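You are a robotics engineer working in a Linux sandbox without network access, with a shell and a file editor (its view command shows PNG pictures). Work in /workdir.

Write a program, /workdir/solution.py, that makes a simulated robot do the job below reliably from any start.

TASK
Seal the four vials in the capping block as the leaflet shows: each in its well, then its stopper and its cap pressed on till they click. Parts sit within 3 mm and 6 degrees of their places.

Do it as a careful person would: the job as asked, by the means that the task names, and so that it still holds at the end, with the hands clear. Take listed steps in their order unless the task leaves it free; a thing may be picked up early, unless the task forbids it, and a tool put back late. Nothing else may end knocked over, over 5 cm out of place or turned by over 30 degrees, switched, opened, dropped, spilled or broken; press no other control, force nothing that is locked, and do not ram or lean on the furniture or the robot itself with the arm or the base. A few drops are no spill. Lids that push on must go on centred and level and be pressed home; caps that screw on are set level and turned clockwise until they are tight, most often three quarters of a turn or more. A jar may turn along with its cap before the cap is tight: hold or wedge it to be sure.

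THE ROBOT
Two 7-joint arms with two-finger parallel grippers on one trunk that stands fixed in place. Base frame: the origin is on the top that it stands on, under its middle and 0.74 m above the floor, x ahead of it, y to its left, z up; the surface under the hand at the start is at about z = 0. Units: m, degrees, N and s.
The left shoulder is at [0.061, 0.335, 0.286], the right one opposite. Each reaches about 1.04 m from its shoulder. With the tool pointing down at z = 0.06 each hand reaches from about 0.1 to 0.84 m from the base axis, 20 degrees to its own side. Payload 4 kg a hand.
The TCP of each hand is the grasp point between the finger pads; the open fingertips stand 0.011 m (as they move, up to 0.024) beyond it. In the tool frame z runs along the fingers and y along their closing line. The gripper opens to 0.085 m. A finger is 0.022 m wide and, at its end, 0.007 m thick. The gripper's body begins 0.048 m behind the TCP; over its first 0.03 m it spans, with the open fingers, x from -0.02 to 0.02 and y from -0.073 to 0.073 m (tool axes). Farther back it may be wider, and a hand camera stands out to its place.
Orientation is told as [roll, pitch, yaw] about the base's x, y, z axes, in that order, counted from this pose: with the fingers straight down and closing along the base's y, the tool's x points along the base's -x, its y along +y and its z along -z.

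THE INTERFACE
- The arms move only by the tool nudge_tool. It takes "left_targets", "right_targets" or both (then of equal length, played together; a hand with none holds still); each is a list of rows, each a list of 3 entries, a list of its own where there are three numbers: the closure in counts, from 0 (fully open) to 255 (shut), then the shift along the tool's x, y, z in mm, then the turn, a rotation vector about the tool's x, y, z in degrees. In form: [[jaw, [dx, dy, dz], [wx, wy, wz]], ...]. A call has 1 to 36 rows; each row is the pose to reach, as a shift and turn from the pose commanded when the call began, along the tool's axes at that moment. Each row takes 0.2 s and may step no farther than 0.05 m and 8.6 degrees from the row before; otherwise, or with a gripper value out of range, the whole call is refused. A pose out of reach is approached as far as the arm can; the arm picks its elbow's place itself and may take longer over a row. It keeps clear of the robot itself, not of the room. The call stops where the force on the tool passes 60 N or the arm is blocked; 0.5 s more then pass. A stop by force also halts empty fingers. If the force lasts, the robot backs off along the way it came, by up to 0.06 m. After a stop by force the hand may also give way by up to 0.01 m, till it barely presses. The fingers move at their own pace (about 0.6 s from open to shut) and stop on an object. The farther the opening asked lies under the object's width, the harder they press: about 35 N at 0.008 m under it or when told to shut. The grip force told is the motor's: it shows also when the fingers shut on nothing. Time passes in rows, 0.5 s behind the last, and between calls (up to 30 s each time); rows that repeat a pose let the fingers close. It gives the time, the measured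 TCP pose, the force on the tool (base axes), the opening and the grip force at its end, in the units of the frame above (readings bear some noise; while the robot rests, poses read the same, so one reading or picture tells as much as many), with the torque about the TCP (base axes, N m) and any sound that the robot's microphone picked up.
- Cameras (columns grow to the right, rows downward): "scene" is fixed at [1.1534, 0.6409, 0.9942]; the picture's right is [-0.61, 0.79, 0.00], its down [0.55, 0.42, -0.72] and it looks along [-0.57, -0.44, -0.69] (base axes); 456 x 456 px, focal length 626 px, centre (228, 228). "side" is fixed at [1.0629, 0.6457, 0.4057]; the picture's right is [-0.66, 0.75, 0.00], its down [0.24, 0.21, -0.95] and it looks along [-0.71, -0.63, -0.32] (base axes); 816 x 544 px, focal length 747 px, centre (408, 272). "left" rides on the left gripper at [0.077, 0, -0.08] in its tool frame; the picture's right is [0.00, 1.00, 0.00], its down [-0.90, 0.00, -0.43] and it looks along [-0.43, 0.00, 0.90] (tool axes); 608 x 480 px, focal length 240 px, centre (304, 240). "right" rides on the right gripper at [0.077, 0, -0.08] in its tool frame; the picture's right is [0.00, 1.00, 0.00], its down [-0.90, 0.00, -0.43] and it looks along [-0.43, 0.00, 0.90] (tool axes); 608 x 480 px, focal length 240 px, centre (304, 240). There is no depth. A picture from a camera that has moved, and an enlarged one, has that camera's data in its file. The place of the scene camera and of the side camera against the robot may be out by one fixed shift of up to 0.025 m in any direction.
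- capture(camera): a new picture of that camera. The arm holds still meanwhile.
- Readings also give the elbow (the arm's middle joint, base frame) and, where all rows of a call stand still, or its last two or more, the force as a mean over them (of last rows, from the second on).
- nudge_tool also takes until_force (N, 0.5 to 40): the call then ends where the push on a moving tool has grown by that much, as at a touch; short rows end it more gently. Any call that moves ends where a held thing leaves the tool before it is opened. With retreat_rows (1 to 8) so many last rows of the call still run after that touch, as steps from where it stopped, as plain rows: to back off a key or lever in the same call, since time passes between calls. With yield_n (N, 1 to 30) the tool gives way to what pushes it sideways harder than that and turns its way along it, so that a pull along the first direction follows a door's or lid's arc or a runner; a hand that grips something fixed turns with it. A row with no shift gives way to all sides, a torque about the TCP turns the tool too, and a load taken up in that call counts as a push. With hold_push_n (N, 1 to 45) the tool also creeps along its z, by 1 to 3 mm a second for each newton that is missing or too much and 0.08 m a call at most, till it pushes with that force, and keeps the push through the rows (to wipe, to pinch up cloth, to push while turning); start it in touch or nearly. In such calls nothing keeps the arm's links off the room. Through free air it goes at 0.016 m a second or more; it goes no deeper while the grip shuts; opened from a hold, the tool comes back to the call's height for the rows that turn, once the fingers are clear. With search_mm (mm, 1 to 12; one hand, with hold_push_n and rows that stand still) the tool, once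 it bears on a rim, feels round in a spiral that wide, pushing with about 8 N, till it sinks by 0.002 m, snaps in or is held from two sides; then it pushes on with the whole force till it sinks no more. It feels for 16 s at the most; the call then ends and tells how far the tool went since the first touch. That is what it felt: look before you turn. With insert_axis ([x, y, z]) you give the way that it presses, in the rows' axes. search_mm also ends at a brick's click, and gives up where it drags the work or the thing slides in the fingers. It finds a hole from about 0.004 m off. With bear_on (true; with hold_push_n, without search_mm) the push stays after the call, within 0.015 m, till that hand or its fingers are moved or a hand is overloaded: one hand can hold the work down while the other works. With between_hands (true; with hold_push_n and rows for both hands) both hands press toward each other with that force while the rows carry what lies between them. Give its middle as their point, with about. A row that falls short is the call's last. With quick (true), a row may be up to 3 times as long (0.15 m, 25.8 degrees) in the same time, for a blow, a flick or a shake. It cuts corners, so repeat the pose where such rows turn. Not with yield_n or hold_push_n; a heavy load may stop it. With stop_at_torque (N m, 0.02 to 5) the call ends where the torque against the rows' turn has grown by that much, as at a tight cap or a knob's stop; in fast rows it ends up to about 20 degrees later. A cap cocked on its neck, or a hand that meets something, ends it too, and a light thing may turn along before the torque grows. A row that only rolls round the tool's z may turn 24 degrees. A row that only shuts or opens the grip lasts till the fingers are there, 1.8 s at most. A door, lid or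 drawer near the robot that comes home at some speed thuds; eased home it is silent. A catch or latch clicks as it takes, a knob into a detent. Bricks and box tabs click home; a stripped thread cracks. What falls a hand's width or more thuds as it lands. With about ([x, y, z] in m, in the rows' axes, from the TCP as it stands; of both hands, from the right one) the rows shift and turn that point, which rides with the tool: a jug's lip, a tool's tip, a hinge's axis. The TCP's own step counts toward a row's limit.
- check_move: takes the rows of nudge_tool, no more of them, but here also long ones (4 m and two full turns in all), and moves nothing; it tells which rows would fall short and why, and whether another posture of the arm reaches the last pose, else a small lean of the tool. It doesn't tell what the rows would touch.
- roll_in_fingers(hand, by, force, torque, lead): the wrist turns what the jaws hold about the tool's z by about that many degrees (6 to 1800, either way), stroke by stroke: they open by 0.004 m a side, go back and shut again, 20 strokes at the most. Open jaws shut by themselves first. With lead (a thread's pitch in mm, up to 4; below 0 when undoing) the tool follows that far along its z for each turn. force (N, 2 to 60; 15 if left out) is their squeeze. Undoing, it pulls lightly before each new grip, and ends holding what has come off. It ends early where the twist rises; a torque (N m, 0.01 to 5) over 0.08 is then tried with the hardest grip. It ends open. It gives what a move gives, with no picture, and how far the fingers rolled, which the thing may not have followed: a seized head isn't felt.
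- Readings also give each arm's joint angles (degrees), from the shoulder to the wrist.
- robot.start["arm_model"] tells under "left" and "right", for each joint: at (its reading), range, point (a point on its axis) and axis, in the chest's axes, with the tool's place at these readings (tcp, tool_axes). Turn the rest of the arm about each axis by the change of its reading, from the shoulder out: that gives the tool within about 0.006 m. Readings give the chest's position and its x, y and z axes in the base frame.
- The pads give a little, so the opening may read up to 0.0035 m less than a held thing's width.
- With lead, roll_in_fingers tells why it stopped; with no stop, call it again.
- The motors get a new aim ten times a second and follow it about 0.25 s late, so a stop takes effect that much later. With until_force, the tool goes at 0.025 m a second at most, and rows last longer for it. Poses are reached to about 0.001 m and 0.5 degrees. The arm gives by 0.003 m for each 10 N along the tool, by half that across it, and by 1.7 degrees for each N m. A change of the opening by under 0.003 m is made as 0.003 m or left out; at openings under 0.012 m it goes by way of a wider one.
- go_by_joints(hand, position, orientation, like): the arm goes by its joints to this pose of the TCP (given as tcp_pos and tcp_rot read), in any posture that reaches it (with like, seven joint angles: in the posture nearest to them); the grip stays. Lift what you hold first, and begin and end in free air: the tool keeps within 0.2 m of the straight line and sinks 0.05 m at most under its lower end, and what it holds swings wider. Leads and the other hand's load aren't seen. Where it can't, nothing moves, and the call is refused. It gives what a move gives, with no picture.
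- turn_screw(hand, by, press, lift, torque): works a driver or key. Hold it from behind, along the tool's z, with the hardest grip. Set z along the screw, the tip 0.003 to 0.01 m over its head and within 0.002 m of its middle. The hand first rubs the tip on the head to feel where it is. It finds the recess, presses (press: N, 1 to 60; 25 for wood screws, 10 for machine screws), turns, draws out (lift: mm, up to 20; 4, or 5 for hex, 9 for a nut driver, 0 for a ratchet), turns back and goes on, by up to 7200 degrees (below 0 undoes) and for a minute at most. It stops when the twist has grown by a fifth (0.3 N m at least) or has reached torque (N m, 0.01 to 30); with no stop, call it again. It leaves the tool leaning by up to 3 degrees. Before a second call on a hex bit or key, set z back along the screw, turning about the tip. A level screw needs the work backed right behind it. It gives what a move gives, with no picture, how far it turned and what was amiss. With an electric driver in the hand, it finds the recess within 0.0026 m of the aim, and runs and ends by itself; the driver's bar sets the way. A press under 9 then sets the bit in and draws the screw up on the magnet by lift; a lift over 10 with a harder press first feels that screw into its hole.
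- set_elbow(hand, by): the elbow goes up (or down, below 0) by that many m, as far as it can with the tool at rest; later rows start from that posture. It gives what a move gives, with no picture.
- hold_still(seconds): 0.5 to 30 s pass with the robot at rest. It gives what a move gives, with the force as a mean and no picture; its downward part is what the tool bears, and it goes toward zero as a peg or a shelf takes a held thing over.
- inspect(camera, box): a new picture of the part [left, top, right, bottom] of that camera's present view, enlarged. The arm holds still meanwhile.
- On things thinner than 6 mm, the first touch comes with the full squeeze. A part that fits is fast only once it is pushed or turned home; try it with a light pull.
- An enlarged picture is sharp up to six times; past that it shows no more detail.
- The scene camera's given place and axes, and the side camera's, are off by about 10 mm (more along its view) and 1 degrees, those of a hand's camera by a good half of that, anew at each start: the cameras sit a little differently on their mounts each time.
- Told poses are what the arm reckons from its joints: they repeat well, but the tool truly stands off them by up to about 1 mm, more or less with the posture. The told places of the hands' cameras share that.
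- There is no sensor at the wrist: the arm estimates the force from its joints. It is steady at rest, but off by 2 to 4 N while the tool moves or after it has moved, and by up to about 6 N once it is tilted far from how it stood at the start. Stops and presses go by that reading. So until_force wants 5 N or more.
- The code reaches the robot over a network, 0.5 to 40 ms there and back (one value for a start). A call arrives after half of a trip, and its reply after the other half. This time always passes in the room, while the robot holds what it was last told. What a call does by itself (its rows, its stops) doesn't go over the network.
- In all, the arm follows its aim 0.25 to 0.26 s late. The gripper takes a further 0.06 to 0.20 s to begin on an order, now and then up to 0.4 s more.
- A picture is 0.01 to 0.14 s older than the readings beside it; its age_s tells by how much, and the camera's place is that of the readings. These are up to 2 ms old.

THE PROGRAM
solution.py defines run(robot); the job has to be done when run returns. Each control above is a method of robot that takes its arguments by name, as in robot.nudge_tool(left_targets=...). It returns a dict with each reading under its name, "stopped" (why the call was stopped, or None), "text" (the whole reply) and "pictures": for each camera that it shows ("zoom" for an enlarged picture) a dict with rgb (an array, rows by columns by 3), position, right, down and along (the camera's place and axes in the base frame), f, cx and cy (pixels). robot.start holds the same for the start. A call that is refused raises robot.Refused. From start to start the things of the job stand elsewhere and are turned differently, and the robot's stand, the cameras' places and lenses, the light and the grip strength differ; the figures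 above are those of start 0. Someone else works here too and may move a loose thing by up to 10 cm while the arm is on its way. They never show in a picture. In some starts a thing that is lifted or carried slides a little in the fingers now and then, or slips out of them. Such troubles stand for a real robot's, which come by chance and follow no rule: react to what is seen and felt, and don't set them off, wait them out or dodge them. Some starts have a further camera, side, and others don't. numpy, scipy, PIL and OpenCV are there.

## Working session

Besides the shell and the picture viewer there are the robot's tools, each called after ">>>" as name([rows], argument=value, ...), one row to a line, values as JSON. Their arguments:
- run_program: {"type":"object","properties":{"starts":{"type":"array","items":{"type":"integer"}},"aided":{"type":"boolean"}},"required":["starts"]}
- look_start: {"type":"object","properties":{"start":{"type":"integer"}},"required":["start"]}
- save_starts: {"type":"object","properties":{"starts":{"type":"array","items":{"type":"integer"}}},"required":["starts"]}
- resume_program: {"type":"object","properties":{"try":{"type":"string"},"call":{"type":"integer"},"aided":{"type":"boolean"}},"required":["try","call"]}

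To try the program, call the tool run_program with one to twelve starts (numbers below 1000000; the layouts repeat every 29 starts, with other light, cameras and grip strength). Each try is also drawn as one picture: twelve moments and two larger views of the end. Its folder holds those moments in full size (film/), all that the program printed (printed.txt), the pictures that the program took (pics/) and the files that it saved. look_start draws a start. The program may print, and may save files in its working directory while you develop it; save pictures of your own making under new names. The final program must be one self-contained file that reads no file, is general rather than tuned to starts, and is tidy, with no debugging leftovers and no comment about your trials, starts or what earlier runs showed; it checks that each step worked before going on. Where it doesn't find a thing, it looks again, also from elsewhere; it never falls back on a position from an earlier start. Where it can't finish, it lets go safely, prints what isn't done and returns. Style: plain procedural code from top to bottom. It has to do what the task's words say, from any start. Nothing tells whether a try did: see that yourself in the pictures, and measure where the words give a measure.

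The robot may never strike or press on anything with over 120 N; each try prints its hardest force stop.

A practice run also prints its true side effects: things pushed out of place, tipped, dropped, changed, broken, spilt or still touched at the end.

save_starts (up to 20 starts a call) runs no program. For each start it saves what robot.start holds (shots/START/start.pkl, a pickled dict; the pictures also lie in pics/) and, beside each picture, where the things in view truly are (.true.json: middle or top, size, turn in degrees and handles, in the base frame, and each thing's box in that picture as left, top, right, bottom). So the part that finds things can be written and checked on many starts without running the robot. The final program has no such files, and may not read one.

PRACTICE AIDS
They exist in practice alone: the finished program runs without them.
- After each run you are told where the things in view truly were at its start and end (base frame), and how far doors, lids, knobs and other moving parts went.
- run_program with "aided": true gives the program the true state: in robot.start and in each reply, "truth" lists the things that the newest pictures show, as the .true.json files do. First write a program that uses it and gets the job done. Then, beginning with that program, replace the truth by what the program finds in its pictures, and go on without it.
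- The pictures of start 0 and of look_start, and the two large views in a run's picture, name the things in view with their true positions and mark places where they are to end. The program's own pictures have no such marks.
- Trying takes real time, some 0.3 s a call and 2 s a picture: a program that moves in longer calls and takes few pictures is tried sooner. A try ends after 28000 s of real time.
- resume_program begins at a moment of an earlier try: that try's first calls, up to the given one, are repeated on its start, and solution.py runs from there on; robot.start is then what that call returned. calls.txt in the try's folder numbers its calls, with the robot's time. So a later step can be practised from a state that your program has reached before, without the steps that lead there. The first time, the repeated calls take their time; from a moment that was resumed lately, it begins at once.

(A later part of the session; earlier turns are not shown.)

>>> run_program(starts=[430,431,432,433,434,435,436,437,438,439,440,441], aided=true)

```text
start 430: the program ran to its end; ended at 427 s after 416 calls; force stops 0; side effects: none; picture: runs/044_start430/film.png
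truly, at the start (base frame, m): vial capping block middle [0.38, 0.108, 0.013], turned -178.0 degrees; large clear vial middle [0.475, -0.061, 0.044], turned -143.0 degrees; small amber vial middle [0.298, -0.03, 0.035], turned 89.0 degrees; small amber vial middle [0.702, -0.058, 0.035], turned -132.0 degrees; large clear vial middle [0.607, 0.238, 0.044], turned 85.0 degrees; orange vial stopper middle [0.558, 0.158, 0.006], turned 8.0 degrees; blue vial cap middle [0.087, 0.09, 0.007], turned -138.0 degrees; black vial stopper middle [0.508, 0.033, 0.006], turned 96.0 degrees; red vial cap middle [0.181, 0.205, 0.007], turned 137.0 degrees; black vial stopper middle [0.319, 0.202, 0.006], turned -125.0 degrees; red vial cap middle [0.231, -0.068, 0.007], turned 101.0 degrees; orange vial stopper middle [0.399, -0.038, 0.006], turned -103.0 degrees; blue vial cap middle [0.433, 0.026, 0.007], turned 74.0 degrees; vial sealing leaflet middle [0.411, -0.226, 0.133], turned 175.0 degrees
truly, at the end (base frame, m): vial capping block middle [0.38, 0.108, 0.013], turned -178.0 degrees; large clear vial middle [0.278, 0.105, 0.05], turned -109.0 degrees; small amber vial middle [0.346, 0.107, 0.041], turned 111.0 degrees; small amber vial middle [0.414, 0.11, 0.041], turned -110.0 degrees; large clear vial middle [0.482, 0.112, 0.05], turned 70.0 degrees; orange vial stopper middle [0.482, 0.112, 0.092], turned 0.0 degrees; blue vial cap middle [0.278, 0.105, 0.094], turned -160.0 degrees; black vial stopper middle [0.414, 0.11, 0.074], turned 96.0 degrees; red vial cap middle [0.346, 0.107, 0.076], turned 111.0 degrees; black vial stopper middle [0.346, 0.107, 0.074], turned -139.0 degrees; red vial cap middle [0.414, 0.11, 0.076], turned 131.0 degrees; orange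 vial stopper middle [0.278, 0.105, 0.092], turned -79.0 degrees; blue vial cap middle [0.482, 0.112, 0.094], turned 88.0 degrees
All four vials are sealed.

start 431: the program ran to its end; ended at 555 s after 435 calls; force stops 0; side effects: none; picture: runs/044_start431/film.png
truly, at the start (base frame, m): vial capping block middle [0.214, -0.416, 0.013], turned -87.0 degrees; large clear vial middle [0.213, -0.175, 0.044], turned 86.0 degrees; small amber vial middle [0.363, -0.326, 0.035], turned 149.0 degrees; small amber vial middle [0.099, -0.103, 0.035], turned 160.0 degrees; large clear vial middle [0.353, -0.253, 0.044], turned 3.0 degrees; orange vial stopper middle [0.084, -0.422, 0.006], turned 45.0 degrees; blue vial cap middle [0.109, -0.694, 0.007], turned -129.0 degrees; black vial stopper middle [-0.033, -0.323, 0.006], turned 166.0 degrees; red vial cap middle [0.361, -0.667, 0.007], turned 58.0 degrees; black vial stopper middle [0.171, -0.721, 0.006], turned -102.0 degrees; red vial cap middle [0.287, -0.651, 0.007], turned 34.0 degrees; orange vial stopper middle [0.203, -0.628, 0.006], turned -11.0 degrees; blue vial cap middle [0.23, -0.765, 0.007], turned 4.0 degrees; cracked brown pump rotor middle [0.37, 0.015, 0.018], turned -90.0 degrees; white pump rotor middle [0.37, 0.105, 0.018], turned -90.0 degrees; white pump rotor middle [0.2, 0.03, 0.018], turned -90.0 degrees
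truly, at the end (base frame, m): vial capping block middle [0.214, -0.416, 0.013], turned -87.0 degrees; large clear vial middle [0.209, -0.314, 0.05], turned 153.0 degrees; small amber vial middle [0.212, -0.382, 0.041], turned 111.0 degrees; small amber vial middle [0.216, -0.449, 0.041], turned 18.0 degrees; large clear vial middle [0.218, -0.517, 0.05], turned -42.0 degrees; orange vial stopper middle [0.209, -0.314, 0.092], turned 60.0 degrees; blue vial cap middle [0.209, -0.314, 0.094], turned -62.0 degrees; black vial stopper middle [0.212, -0.382, 0.074], turned 78.0 degrees; red vial cap middle [0.212, -0.382, 0.076], turned 134.0 degrees; black vial stopper middle [0.216, -0.449, 0.074], turned -72.0 degrees; red vial cap middle [0.216, -0.449, 0.076], turned 49.0 degrees; orange vial stopper middle [0.218, -0.517, 0.092], turned 4.0 degrees; blue vial cap middle [0.218, -0.517, 0.094], turned 20.0 degrees
All four vials are sealed.

start 432: the program ran to its end; ended at 408 s after 383 calls; force stops 0; side effects: none; picture: runs/044_start432/film.png
truly, at the start (base frame, m): vial capping block middle [0.2, -0.025, 0.013], turned -90.0 degrees; large clear vial middle [0.32, 0.163, 0.044], turned -138.0 degrees; small amber vial middle [0.198, 0.243, 0.035], turned -164.0 degrees; small amber vial middle [0.14, 0.17, 0.035], turned 141.0 degrees; large clear vial middle [0.347, 0.283, 0.044], turned -65.0 degrees; orange vial stopper middle [0.105, 0.076, 0.006], turned -84.0 degrees; blue vial cap middle [0.336, -0.131, 0.007], turned -40.0 degrees; black vial stopper middle [0.273, 0.311, 0.006], turned 120.0 degrees; red vial cap middle [0.384, 0.012, 0.007], turned 37.0 degrees; black vial stopper middle [0.126, -0.18, 0.006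], turned -68.0 degrees; red vial cap middle [0.054, -0.091, 0.007], turned 159.0 degrees; orange vial stopper middle [0.31, -0.039, 0.006], turned 145.0 degrees; blue vial cap middle [0.288, 0.035, 0.007], turned -155.0 degrees; vial sealing leaflet middle [0.536, -0.052, 0.133], turned -92.0 degrees; cracked brown pump rotor middle [0.37, 0.415, 0.018], turned -90.0 degrees
truly, at the end (base frame, m): vial capping block middle [0.2, -0.025, 0.013], turned -90.0 degrees; large clear vial middle [0.2, 0.078, 0.05], turned -131.0 degrees; small amber vial middle [0.2, 0.009, 0.041], turned -171.0 degrees; small amber vial middle [0.2, -0.059, 0.041], turned 118.0 degrees; large clear vial middle [0.2, -0.127, 0.05], turned -125.0 degrees; orange vial stopper middle [0.2, 0.078, 0.092], turned -99.0 degrees; blue vial cap middle [0.2, 0.078, 0.094], turned -2.0 degrees; black vial stopper middle [0.2, 0.009, 0.074], turned 116.0 degrees; red vial cap middle [0.2, 0.009, 0.076], turned 59.0 degrees; black vial stopper middle [0.2, -0.059, 0.074], turned -76.0 degrees; red vial cap middle [0.2, -0.06, 0.078], turned 174.0 degrees; orange vial stopper middle [0.2, -0.127, 0.092], turned 128.0 degrees; blue vial cap middle [0.2, -0.127, 0.096], turned -177.0 degrees; syrup pump leaflet middle [0.549, 0.595, 0.133], turned -90.0 degrees; brass pump nut middle [0.37, 0.635, 0.007], turned 180.0 degrees; brass pump nut middle [0.37, 0.575, 0.007], turned 180.0 degrees
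All four vials are sealed.

start 433: the program ran to its end; ended at 397 s after 372 calls; force stops 0; side effects: none; picture: runs/044_start433/film.png
truly, at the start (base frame, m): vial capping block middle [0.375, 0.1, 0.013], turned -180.0 degrees; large clear vial middle [0.575, 0.077, 0.044], turned -9.0 degrees; small amber vial middle [0.611, -0.056, 0.035], turned 128.0 degrees; small amber vial middle [0.599, 0.293, 0.035], turned 135.0 degrees; large clear vial middle [0.739, 0.054, 0.044], turned -130.0 degrees; orange vial stopper middle [0.192, 0.048, 0.006], turned -32.0 degrees; blue vial cap middle [0.45, -0.048, 0.007], turned -85.0 degrees; black vial stopper middle [0.306, 0.024, 0.006], turned 157.0 degrees; red vial cap middle [0.176, -0.046, 0.007], turned 47.0 degrees; black vial stopper middle [0.461, 0.244, 0.006], turned 155.0 degrees; red vial cap middle [0.322, 0.185, 0.007], turned 63.0 degrees; orange vial stopper middle [0.041, 0.098, 0.006], turned -57.0 degrees; blue vial cap middle [0.422, 0.173, 0.007], turned 7.0 degrees; vial sealing leaflet middle [0.443, -0.251, 0.133], turned -172.0 degrees
truly, at the end (base frame, m): vial capping block middle [0.375, 0.1, 0.013], turned 180.0 degrees; large clear vial middle [0.478, 0.1, 0.05], turned -9.0 degrees; small amber vial middle [0.409, 0.1, 0.041], turned 129.0 degrees; small amber vial middle [0.342, 0.1, 0.041], turned 97.0 degrees; large clear vial middle [0.273, 0.1, 0.05], turned -123.0 degrees; orange vial stopper middle [0.478, 0.1, 0.092], turned 6.0 degrees; blue vial cap middle [0.478, 0.1, 0.094], turned -78.0 degrees; black vial stopper middle [0.342, 0.1, 0.074], turned 157.0 degrees; red vial cap middle [0.341, 0.101, 0.078], turned 33.0 degrees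; black vial stopper middle [0.409, 0.1, 0.074], turned 130.0 degrees; red vial cap middle [0.409, 0.1, 0.076], turned 48.0 degrees; orange vial stopper middle [0.273, 0.1, 0.092], turned -86.0 degrees; blue vial cap middle [0.273, 0.1, 0.094], turned 14.0 degrees
All four vials are sealed.

start 434: the program ran to its end; ended at 433 s after 384 calls; force stops 0; side effects: none; picture: runs/044_start434/film.png
truly, at the start (base frame, m): vial capping block middle [0.127, 0.112, 0.013], turned 100.0 degrees; large clear vial middle [0.34, 0.136, 0.044], turned -126.0 degrees; small amber vial middle [0.264, 0.419, 0.035], turned 146.0 degrees; small amber vial middle [0.248, 0.208, 0.035], turned -89.0 degrees; large clear vial middle [0.103, 0.425, 0.044], turned 7.0 degrees; orange vial stopper middle [0.262, 0.344, 0.006], turned 21.0 degrees; blue vial cap middle [0.32, -0.287, 0.007], turned -31.0 degrees; black vial stopper middle [0.133, -0.162, 0.006], turned 172.0 degrees; red vial cap middle [0.247, -0.096, 0.007], turned -83.0 degrees; black vial stopper middle [0.302, -0.062, 0.006], turned 127.0 degrees; red vial cap middle [0.182, -0.313, 0.007], turned 172.0 degrees; orange vial stopper middle [0.373, 0.029, 0.006], turned 28.0 degrees; blue vial cap middle [0.298, 0.028, 0.007], turned -147.0 degrees; vial sealing leaflet middle [0.524, 0.136, 0.133], turned -85.0 degrees; cracked brown pump rotor middle [0.37, 0.515, 0.018], turned -90.0 degrees; white pump rotor middle [0.37, 0.605, 0.018], turned -90.0 degrees
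truly, at the end (base frame, m): vial capping block middle [0.127, 0.112, 0.013], turned 100.0 degrees; large clear vial middle [0.144, 0.012, 0.05], turned 137.0 degrees; small amber vial middle [0.132, 0.078, 0.041], turned 146.0 degrees; small amber vial middle [0.12, 0.146, 0.041], turned -74.0 degrees; large clear vial middle [0.109, 0.213, 0.05], turned -91.0 degrees; orange vial stopper middle [0.109, 0.213, 0.092], turned 27.0 degrees; blue vial cap middle [0.144, 0.012, 0.094], turned -38.0 degrees; black vial stopper middle [0.132, 0.078, 0.074], turned -179.0 degrees; red vial cap middle [0.132, 0.078, 0.076], turned -94.0 degrees; black vial stopper middle [0.12, 0.146, 0.074], turned 166.0 degrees; red vial cap middle [0.12, 0.146, 0.076], turned 143.0 degrees; orange vial stopper middle [0.144, 0.012, 0.092], turned 59.0 degrees; blue vial cap middle [0.108, 0.212, 0.096], turned 138.0 degrees; syrup pump leaflet middle [0.549, 0.695, 0.133], turned -90.0 degrees; white pump rotor middle [0.37, 0.605, 0.018], turned -90.0 degrees; brass pump nut middle [0.37, 0.675, 0.007], turned 180.0 degrees
All four vials are sealed.

start 435: the program ran to its end; ended at 475 s after 432 calls; force stops 0; side effects: none; picture: runs/044_start435/film.png
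truly, at the start (base frame, m): vial capping block middle [0.375, 0.1, 0.013], turned -180.0 degrees; large clear vial middle [0.501, -0.038, 0.044], turned 48.0 degrees; small amber vial middle [0.576, 0.259, 0.035], turned 58.0 degrees; small amber vial middle [0.699, 0.227, 0.035], turned 179.0 degrees; large clear vial middle [0.713, -0.037, 0.044], turned -5.0 degrees; orange vial stopper middle [0.517, 0.18, 0.006], turned 51.0 degrees; blue vial cap middle [0.27, -0.052, 0.007], turned -53.0 degrees; black vial stopper middle [0.134, -0.035, 0.006], turned 95.0 degrees; red vial cap middle [0.27, 0.203, 0.007], turned 113.0 degrees; black vial stopper middle [0.073, 0.067, 0.006], turned -173.0 degrees; red vial cap middle [0.184, 0.105, 0.007], turned 78.0 degrees; orange vial stopper middle [0.012, -0.083, 0.006], turned 58.0 degrees; blue vial cap middle [0.406, 0.195, 0.007], turned -58.0 degrees; vial sealing leaflet middle [0.39, -0.241, 0.133], turned -174.0 degrees; cracked brown pump rotor middle [0.815, -0.07, 0.018], turned -180.0 degrees
truly, at the end (base frame, m): vial capping block middle [0.375, 0.1, 0.013], turned -180.0 degrees; large clear vial middle [0.478, 0.1, 0.05], turned 55.0 degrees; small amber vial middle [0.41, 0.1, 0.041], turned 28.0 degrees; small amber vial middle [0.342, 0.1, 0.041], turned 149.0 degrees; large clear vial middle [0.273, 0.1, 0.05], turned 70.0 degrees; orange vial stopper middle [0.478, 0.1, 0.092], turned 51.0 degrees; blue vial cap middle [0.478, 0.1, 0.094], turned -23.0 degrees; black vial stopper middle [0.41, 0.1, 0.074], turned 73.0 degrees; red vial cap middle [0.41, 0.1, 0.076], turned 98.0 degrees; black vial stopper middle [0.342, 0.1, 0.074], turned 158.0 degrees; red vial cap middle [0.342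, 0.1, 0.076], turned 64.0 degrees; orange vial stopper middle [0.273, 0.1, 0.092], turned 110.0 degrees; blue vial cap middle [0.273, 0.1, 0.094], turned -76.0 degrees
All four vials are sealed.

start 436: the program ran to its end; ended at 416 s after 394 calls; force stops 0; side effects: none; picture: runs/044_start436/film.png
truly, at the start (base frame, m): vial capping block middle [0.363, 0.098, 0.013], turned -178.0 degrees; large clear vial middle [0.627, 0.076, 0.044], turned 127.0 degrees; small amber vial middle [0.422, 0.199, 0.035], turned 82.0 degrees; small amber vial middle [0.746, 0.237, 0.035], turned 70.0 degrees; large clear vial middle [0.727, 0.021, 0.044], turned 11.0 degrees; orange vial stopper middle [0.337, 0.183, 0.006], turned 167.0 degrees; blue vial cap middle [0.402, -0.058, 0.007], turned -104.0 degrees; black vial stopper middle [0.495, -0.097, 0.006], turned -61.0 degrees; red vial cap middle [0.24, -0.042, 0.007], turned -108.0 degrees; black vial stopper middle [0.175, 0.126, 0.006], turned 19.0 degrees; red vial cap middle [0.138, -0.041, 0.007], turned 121.0 degrees; orange vial stopper middle [0.091, 0.118, 0.006], turned 128.0 degrees; blue vial cap middle [0.256, 0.203, 0.007], turned 160.0 degrees; vial sealing leaflet middle [0.427, -0.25, 0.133], turned 174.0 degrees
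truly, at the end (base frame, m): vial capping block middle [0.363, 0.098, 0.013], turned -178.0 degrees; large clear vial middle [0.465, 0.101, 0.05], turned 120.0 degrees; small amber vial middle [0.329, 0.097, 0.041], turned 75.0 degrees; small amber vial middle [0.397, 0.099, 0.041], turned 39.0 degrees; large clear vial middle [0.261, 0.096, 0.05], turned 56.0 degrees; orange vial stopper middle [0.261, 0.096, 0.092], turned 168.0 degrees; blue vial cap middle [0.261, 0.095, 0.096], turned -74.0 degrees; black vial stopper middle [0.397, 0.099, 0.074], turned -40.0 degrees; red vial cap middle [0.397, 0.1, 0.078], turned -116.0 degrees; black vial stopper middle [0.329, 0.097, 0.074], turned 11.0 degrees; red vial cap middle [0.329, 0.097, 0.076], turned 105.0 degrees; orange vial stopper middle [0.465, 0.101, 0.092], turned 103.0 degrees; blue vial cap middle [0.465, 0.101, 0.094], turned 135.0 degrees
All four vials are sealed.

start 437: the program ran to its end; ended at 445 s after 379 calls; force stops 0; side effects: none; picture: runs/044_start437/film.png
truly, at the start (base frame, m): vial capping block middle [0.136, 0.033, 0.013], turned 80.0 degrees; large clear vial middle [0.198, 0.35, 0.044], turned 51.0 degrees; small amber vial middle [0.247, 0.019, 0.035], turned 10.0 degrees; small amber vial middle [0.372, 0.407, 0.035], turned -80.0 degrees; large clear vial middle [0.049, 0.432, 0.044], turned 5.0 degrees; orange vial stopper middle [0.244, 0.198, 0.006], turned 138.0 degrees; blue vial cap middle [0.228, -0.271, 0.007], turned 90.0 degrees; black vial stopper middle [0.173, 0.275, 0.006], turned 114.0 degrees; red vial cap middle [0.385, 0.135, 0.007], turned 149.0 degrees; black vial stopper middle [0.021, 0.14, 0.006], turned 32.0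 degrees; red vial cap middle [0.291, -0.125, 0.007], turned -118.0 degrees; orange vial stopper middle [0.28, 0.088, 0.006], turned 139.0 degrees; blue vial cap middle [0.365, -0.149, 0.007], turned -120.0 degrees; vial sealing leaflet middle [0.543, 0.152, 0.133], turned -91.0 degrees; cracked brown pump rotor middle [0.37, 0.515, 0.018], turned -90.0 degrees
truly, at the end (base frame, m): vial capping block middle [0.136, 0.033, 0.013], turned 80.0 degrees; large clear vial middle [0.154, 0.133, 0.05], turned 103.0 degrees; small amber vial middle [0.142, 0.067, 0.041], turned 25.0 degrees; small amber vial middle [0.13, 0.0, 0.041], turned 130.0 degrees; large clear vial middle [0.118, -0.067, 0.05], turned 178.0 degrees; orange vial stopper middle [0.154, 0.133, 0.092], turned 146.0 degrees; blue vial cap middle [0.118, -0.067, 0.094], turned 82.0 degrees; black vial stopper middle [0.13, 0.0, 0.074], turned 106.0 degrees; red vial cap middle [0.142, 0.067, 0.076], turned 173.0 degrees; black vial stopper middle [0.142, 0.067, 0.074], turned 18.0 degrees; red vial cap middle [0.13, 0.0, 0.076], turned -89.0 degrees; orange vial stopper middle [0.118, -0.067, 0.092], turned 71.0 degrees; blue vial cap middle [0.154, 0.133, 0.094], turned -75.0 degrees; syrup pump leaflet middle [0.549, 0.695, 0.133], turned -90.0 degrees; white pump rotor middle [0.37, 0.605, 0.018], turned -90.0 degrees; brass pump nut middle [0.37, 0.675, 0.007], turned 180.0 degrees
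All four vials are sealed.

start 438: the program ran to its end; ended at 414 s after 363 calls; force stops 0; side effects: none; picture: runs/044_start438/film.png
truly, at the start (base frame, m): vial capping block middle [0.336, 0.13, 0.013], turned -179.0 degrees; large clear vial middle [0.584, 0.083, 0.044], turned 140.0 degrees; small amber vial middle [0.537, -0.022, 0.035], turned -61.0 degrees; small amber vial middle [0.621, 0.229, 0.035], turned -45.0 degrees; large clear vial middle [0.733, -0.041, 0.044], turned -15.0 degrees; orange vial stopper middle [0.156, 0.031, 0.006], turned 41.0 degrees; blue vial cap middle [0.433, -0.023, 0.007], turned 156.0 degrees; black vial stopper middle [0.374, 0.048, 0.006], turned 27.0 degrees; red vial cap middle [0.227, 0.262, 0.007], turned -64.0 degrees; black vial stopper middle [0.231, -0.081, 0.006], turned -172.0 degrees; red vial cap middle [0.055, 0.215, 0.007], turned 38.0 degrees; orange vial stopper middle [0.533, 0.255, 0.006], turned 7.0 degrees; blue vial cap middle [0.311, 0.015, 0.007], turned 102.0 degrees; vial sealing leaflet middle [0.419, -0.245, 0.133], turned -169.0 degrees
truly, at the end (base frame, m): vial capping block middle [0.336, 0.13, 0.013], turned -179.0 degrees; large clear vial middle [0.438, 0.132, 0.05], turned 140.0 degrees; small amber vial middle [0.37, 0.131, 0.041], turned -61.0 degrees; small amber vial middle [0.302, 0.13, 0.041], turned -75.0 degrees; large clear vial middle [0.234, 0.129, 0.05], turned 38.0 degrees; orange vial stopper middle [0.234, 0.129, 0.092], turned 77.0 degrees; blue vial cap middle [0.438, 0.132, 0.094], turned 170.0 degrees; black vial stopper middle [0.37, 0.131, 0.074], turned 33.0 degrees; red vial cap middle [0.37, 0.131, 0.076],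 turned -86.0 degrees; black vial stopper middle [0.302, 0.13, 0.074], turned -161.0 degrees; red vial cap middle [0.302, 0.13, 0.076], turned 38.0 degrees; orange vial stopper middle [0.438, 0.132, 0.092], turned -8.0 degrees; blue vial cap middle [0.234, 0.129, 0.094], turned 104.0 degrees
All four vials are sealed.

start 439: the program ran to its end; ended at 546 s after 456 calls; force stops 0; side effects: none; picture: runs/044_start439/film.png
truly, at the start (base frame, m): vial capping block middle [0.002, -0.565, 0.013], turned 85.0 degrees; large clear vial middle [0.277, -0.334, 0.044], turned 9.0 degrees; small amber vial middle [0.297, -0.238, 0.035], turned 26.0 degrees; small amber vial middle [0.188, -0.391, 0.035], turned -116.0 degrees; large clear vial middle [-0.021, -0.229, 0.044], turned 164.0 degrees; orange vial stopper middle [0.152, -0.516, 0.006], turned -125.0 degrees; blue vial cap middle [0.118, -0.64, 0.007], turned -58.0 degrees; black vial stopper middle [0.153, -0.26, 0.006], turned -47.0 degrees; red vial cap middle [0.191, -0.726, 0.007], turned -81.0 degrees; black vial stopper middle [0.243, -0.489, 0.006], turned 124.0 degrees; red vial cap middle [0.237, -0.596, 0.007], turned 38.0 degrees; orange vial stopper middle [0.409, -0.756, 0.006], turned -146.0 degrees; blue vial cap middle [0.358, -0.479, 0.007], turned 26.0 degrees; vial sealing leaflet middle [0.527, -0.405, 0.133], turned -87.0 degrees; cracked brown pump rotor middle [0.37, 0.015, 0.018], turned -90.0 degrees; white pump rotor middle [0.37, 0.105, 0.018], turned -90.0 degrees
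truly, at the end (base frame, m): vial capping block middle [0.002, -0.565, 0.013], turned 85.0 degrees; large clear vial middle [-0.008, -0.667, 0.05], turned -89.0 degrees; small amber vial middle [0.005, -0.531, 0.041], turned -117.0 degrees; small amber vial middle [-0.001, -0.599, 0.041], turned -168.0 degrees; large clear vial middle [0.011, -0.463, 0.05], turned -76.0 degrees; orange vial stopper middle [0.011, -0.463, 0.092], turned -169.0 degrees; blue vial cap middle [0.011, -0.463, 0.094], turned -89.0 degrees; black vial stopper middle [0.005, -0.531, 0.074], turned 148.0 degrees; red vial cap middle [-0.001, -0.599, 0.076], turned -113.0 degrees; black vial stopper middle [-0.001, -0.599, 0.074], turned 64.0 degrees; red vial cap middle [0.005, -0.531, 0.076], turned -7.0 degrees; orange vial stopper middle [-0.008, -0.667, 0.092], turned 161.0 degrees; blue vial cap middle [-0.008, -0.667, 0.094], turned -47.0 degrees
All four vials are sealed.

start 440: the program ran to its end; ended at 414 s after 357 calls; force stops 0; side effects: none; picture: runs/044_start440/film.png
truly, at the start (base frame, m): vial capping block middle [0.183, 0.025, 0.013], turned -99.0 degrees; large clear vial middle [0.251, 0.254, 0.044], turned -60.0 degrees; small amber vial middle [0.362, 0.341, 0.035], turned -68.0 degrees; small amber vial middle [0.163, 0.375, 0.035], turned -79.0 degrees; large clear vial middle [0.416, 0.264, 0.044], turned 99.0 degrees; orange vial stopper middle [0.309, -0.067, 0.006], turned -164.0 degrees; blue vial cap middle [0.17, -0.247, 0.007], turned -95.0 degrees; black vial stopper middle [0.278, 0.005, 0.006], turned -46.0 degrees; red vial cap middle [0.326, -0.286, 0.007], turned -106.0 degrees; black vial stopper middle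 [0.398, 0.006, 0.006], turned -165.0 degrees; red vial cap middle [0.267, -0.159, 0.007], turned -4.0 degrees; orange vial stopper middle [0.348, 0.113, 0.006], turned 79.0 degrees; blue vial cap middle [0.178, -0.392, 0.007], turned -79.0 degrees; vial sealing leaflet middle [0.55, -0.058, 0.133], turned -86.0 degrees; cracked brown pump rotor middle [0.37, 0.465, 0.018], turned -90.0 degrees
truly, at the end (base frame, m): vial capping block middle [0.183, 0.025, 0.013], turned -99.0 degrees; large clear vial middle [0.199, 0.126, 0.05], turned -60.0 degrees; small amber vial middle [0.178, -0.008, 0.041], turned -143.0 degrees; small amber vial middle [0.188, 0.058, 0.041], turned -154.0 degrees; large clear vial middle [0.169, -0.076, 0.05], turned 31.0 degrees; orange vial stopper middle [0.169, -0.076, 0.092], turned -139.0 degrees; blue vial cap middle [0.169, -0.076, 0.094], turned -84.0 degrees; black vial stopper middle [0.178, -0.008, 0.074], turned -31.0 degrees; red vial cap middle [0.178, -0.008, 0.076], turned -113.0 degrees; black vial stopper middle [0.188, 0.058, 0.074], turned -134.0 degrees; red vial cap middle [0.188, 0.058, 0.076], turned -3.0 degrees; orange vial stopper middle [0.199, 0.126, 0.092], turned 94.0 degrees; blue vial cap middle [0.199, 0.126, 0.094], turned -109.0 degrees; syrup pump leaflet middle [0.549, 0.645, 0.133], turned -90.0 degrees; brass pump nut middle [0.37, 0.625, 0.007], turned 180.0 degrees; white pump rotor middle [0.37, 0.555, 0.018], turned -90.0 degrees
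All four vials are sealed.

start 441: the program ran to its end; ended at 488 s after 444 calls; force stops 0; side effects: none; picture: runs/044_start441/film.png
truly, at the start (base frame, m): vial capping block middle [0.429, 0.216, 0.013], turned 144.0 degrees; large clear vial middle [0.583, 0.019, 0.044], turned 70.0 degrees; small amber vial middle [0.346, -0.095, 0.035], turned 31.0 degrees; small amber vial middle [0.661, 0.041, 0.035], turned -49.0 degrees; large clear vial middle [0.748, 0.186, 0.044], turned 46.0 degrees; orange vial stopper middle [0.628, 0.123, 0.006], turned 101.0 degrees; blue vial cap middle [0.273, -0.03, 0.007], turned 53.0 degrees; black vial stopper middle [0.644, 0.225, 0.006], turned -159.0 degrees; red vial cap middle [0.068, 0.067, 0.007], turned -100.0 degrees; black vial stopper middle [0.111, 0.156, 0.006], turned -32.0 degrees; red vial cap middle [0.378, 0.015, 0.007], turned 114.0 degrees; orange vial stopper middle [0.47, 0.054, 0.006], turned -152.0 degrees; blue vial cap middle [0.217, 0.207, 0.007], turned -96.0 degrees; vial sealing leaflet middle [0.424, -0.244, 0.133], turned 178.0 degrees
truly, at the end (base frame, m): vial capping block middle [0.429, 0.216, 0.013], turned 144.0 degrees; large clear vial middle [0.512, 0.156, 0.05], turned 77.0 degrees; small amber vial middle [0.402, 0.236, 0.041], turned 68.0 degrees; small amber vial middle [0.457, 0.197, 0.041], turned -49.0 degrees; large clear vial middle [0.346, 0.275, 0.05], turned 46.0 degrees; orange vial stopper middle [0.512, 0.156, 0.092], turned 100.0 degrees; blue vial cap middle [0.512, 0.156, 0.094], turned 120.0 degrees; black vial stopper middle [0.457, 0.197, 0.074], turned -177.0 degrees; red vial cap middle [0.402, 0.236, 0.076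], turned -160.0 degrees; black vial stopper middle [0.402, 0.236, 0.074], turned -62.0 degrees; red vial cap middle [0.457, 0.197, 0.076], turned 114.0 degrees; orange vial stopper middle [0.346, 0.275, 0.092], turned -128.0 degrees; blue vial cap middle [0.346, 0.275, 0.094], turned -108.0 degrees
All four vials are sealed.
```

```bash
cd /workdir && N=9 python3 an.py 044 | grep -v -E "INHAND|UNTWISTED|PICK [a-z]" | sed -E 's/ +/ /g' | sed -E 's/^( [0-9]+ s[0-9]+) L[0-9]+ (#[0-9]+ [a-z]+ [a-z]+)[^|]*\|/\1 \2 |/' | cut -c1-140
```

```text
runs/044_start430 plans 15 checks 0 stock 3 cpu 29
 109 s24 #1 clear vial | LOWER left 16.05
 201 s46 #5 amber vial | LOWER right 16.20
 261 s59 #8 orange stopper | AGAIN [-0.19 0.645] 0.11
runs/044_start431 plans 19 checks 0 stock 3 cpu 76
runs/044_start432 plans 13 checks 0 stock 1 cpu 25
runs/044_start433 plans 12 checks 0 stock 2 cpu 29
runs/044_start434 plans 14 checks 0 stock 3 cpu 31
 201 s38 #5 clear vial | NOTE by outline 0.12 False
runs/044_start435 plans 14 checks 0 stock 1 cpu 32
 166 s36 #4 clear vial | 166.9 l n6 -> [ 0.714 -0.036 0.122 -165. 12. ] in row 5 (left hand): the held thing left the tool; the commanded p
 194 s45 #4 clear vial | NOTE examined clear vial [ 0.723 -0.033] [ 0.783 -0.059] [-0.7 -0.714 0. ] 0.03 True 3
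 216 s48 #5 clear vial | 216.0 r n6 -> [ 0.723 -0.036 0.122 -180. 12. ] in row 5 (right hand): the held thing left the tool; the commanded 
 241 s57 #5 clear vial | NOTE examined clear vial [ 0.721 -0.036] [ 0.775 -0.016] [0.253 0.967 0. ] 0.09 True 3
runs/044_start436 plans 13 checks 0 stock 1 cpu 28
 153 s32 #3 amber vial | 153.4 l n5 -> [ 0.423 0.199 0.104 -127.5 0. ] in row 5 (left hand): the held thing left the tool; the commanded p
 185 s41 #3 amber vial | NOTE examined amber vial [0.425 0.195] [0.424 0.195] [0. 0. 1.] 0.69 True 3
 337 s78 #10 blue cap | LOWER right 2.50
runs/044_start437 plans 13 checks 0 stock 1 cpu 29
runs/044_start438 plans 13 checks 0 stock 3 cpu 29
 197 s38 #5 orange stopper | AGAIN [0.909 0.606] 0.10
 297 s58 #9 orange stopper | 297.4 l n5 {'until_force': 7} -> [ 0.236ow 1 (left hand): the held thing left the tool; the commanded pose is n
 297 s58 #9 orange stopper | LOWER left 13.72
runs/044_start439 plans 15 checks 0 stock 6 cpu 61
 287 s58 #5 amber vial | AGAIN [-1.27 -1.58] 0.06
 333 s66 #7 clear vial | AGAIN [-0.752 0.94 ] 0.34
 ... 2 more
runs/044_start440 plans 13 checks 3 stock 1 cpu 26
 202 s34 #5 amber vial | AGAIN [ 2.44 -0.28] 0.58
 366 s65 #12 blue cap | NOTE by outline 0.50 True
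runs/044_start441 plans 13 checks 0 stock 1 cpu 32
 358 s80 #11 blue cap | NOTE examined blue cap [ 0.24 -0.021] [ 0.242 -0.021] [ 0.969 -0.249 0. ] 0.84 False 3
 426 s89 #11 blue cap | NOTE examined blue cap [ 0.242 -0.021] [ 0.242 -0.021] [0. 0. 1.] 0.96 True 3
```

```bash
cd /workdir && grep -E "MOUNT|PLAN|AGAIN|INHAND|LOWER|RINGS" runs/044_start430/log.txt | sed -E 's/ +/ /g' | cut -c1-100 | sed -n '1,11p;28,38p'; grep -n -B7 -A4 "examined blue cap" runs/044_start441/log.txt | grep -E "left the|thud|INHAND" | cut -c1-160; grep -n -E "PLAN blue|INHAND|LOWER|PRESSED" runs/044_start441/log.txt | tail -14 | sed -E 's/ +/ /g' | cut -c1-100
```

```text
 MOUNT right 36 [ 0.005 0.007 -0.003 0.001 0.002 -0.004 -0.002]
 MOUNT left 34 [-0. 0.002 0.009 -0.006 -0.004 -0.003 -0.002]
 PLAN clear vial [ 0.476 -0.06 ] 3 left 0 -112.50 -97.50 0.58 [0.482 0.112]
 AGAIN [-0.149 -0.112] 0.66
 INHAND left -0.25 0.43 0.43 TRUE [-0.8 -0.1 0. ] tilt 0
 RINGS [-0.519 0.087] 0.65 366 1.00
 INHAND left 2.75 0.42 0.31 TRUE [-1.4 -0.1 1.9] tilt 2
 INHAND left 0.50 0.45 0.43 TRUE [-0.6 -0.1 -1. ] tilt 2
 LOWER left 16.05
 INHAND left 0.75 0.39 0.37 TRUE [-0.6 0.3 -0.3] tilt 2
 INHAND left 0.25 0.40 0.38 TRUE [-0.9 -0.5 -0.8] tilt 2
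 AGAIN [ 0.436 -0.109] 0.56
 INHAND right -0.25 0.57 0.56 TRUE [ 0.1 -0.2 -0. ] tilt 0
 RINGS [-0.394 -0.079] 0.67 222 0.95
 INHAND right -0.25 0.56 0.56 TRUE [-0.4 -0.5 -0.1] tilt 0
 INHAND right 0.00 0.56 0.56 TRUE [-0.6 0.1 -0.2] tilt 0
 LOWER right -0.20
 PLAN amber vial [ 0.299 -0.03 ] 1 right 0 -142.50 -142.50 1.01 [0.346 0.108]
 AGAIN [ 0.073 -0.364] 0.52
 INHAND right 0.50 0.54 0.50 TRUE [-0.2 0. 0. ] tilt 0
 RINGS [0.14 0.14] 0.68 238 1.00
 INHAND right 0.25 0.55 0.54 TRUE [-0.4 0.2 0.4] tilt 0
335: PLAN blue cap [ 0.271 -0.03 ] 3 right 0 -165.00 -172.50 0.32 [0.512 0.157]
345: INHAND right 1.00 0.60 0.44 TRUE [ 0.4 -0.4 0. ] tilt 0
351: INHAND right -9.00 0.26 0.19 TRUE [ -2.2 0.6 -45.9] tilt 12
355: INHAND right -9.00 0.20 0.10 TRUE [ -2.1 0.9 -46.1] tilt 12
421: PLAN blue cap [ 0.242 -0.021] 3 left 0 -7.50 37.50 0.38 [0.512 0.157]
431: INHAND left 0.50 0.67 0.60 TRUE [-1.2 0.3 -0. ] tilt 0
437: INHAND left -0.50 0.66 0.59 TRUE [-1.1 -0.2 0.2] tilt 1
441: LOWER left 0.50
447: PRESSED left -1.69 1
462: INHAND right 0.75 0.58 0.53 TRUE [ 0.5 -0.1 -0.1] tilt 0
468: INHAND right -0.25 0.59 0.59 TRUE [-0.4 -0.2 0.2] tilt 0
473: INHAND right 0.00 0.59 0.59 TRUE [-0.3 -0.6 -0.3] tilt 0
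474: LOWER right 0.70
480: PRESSED right -0.76 1
```

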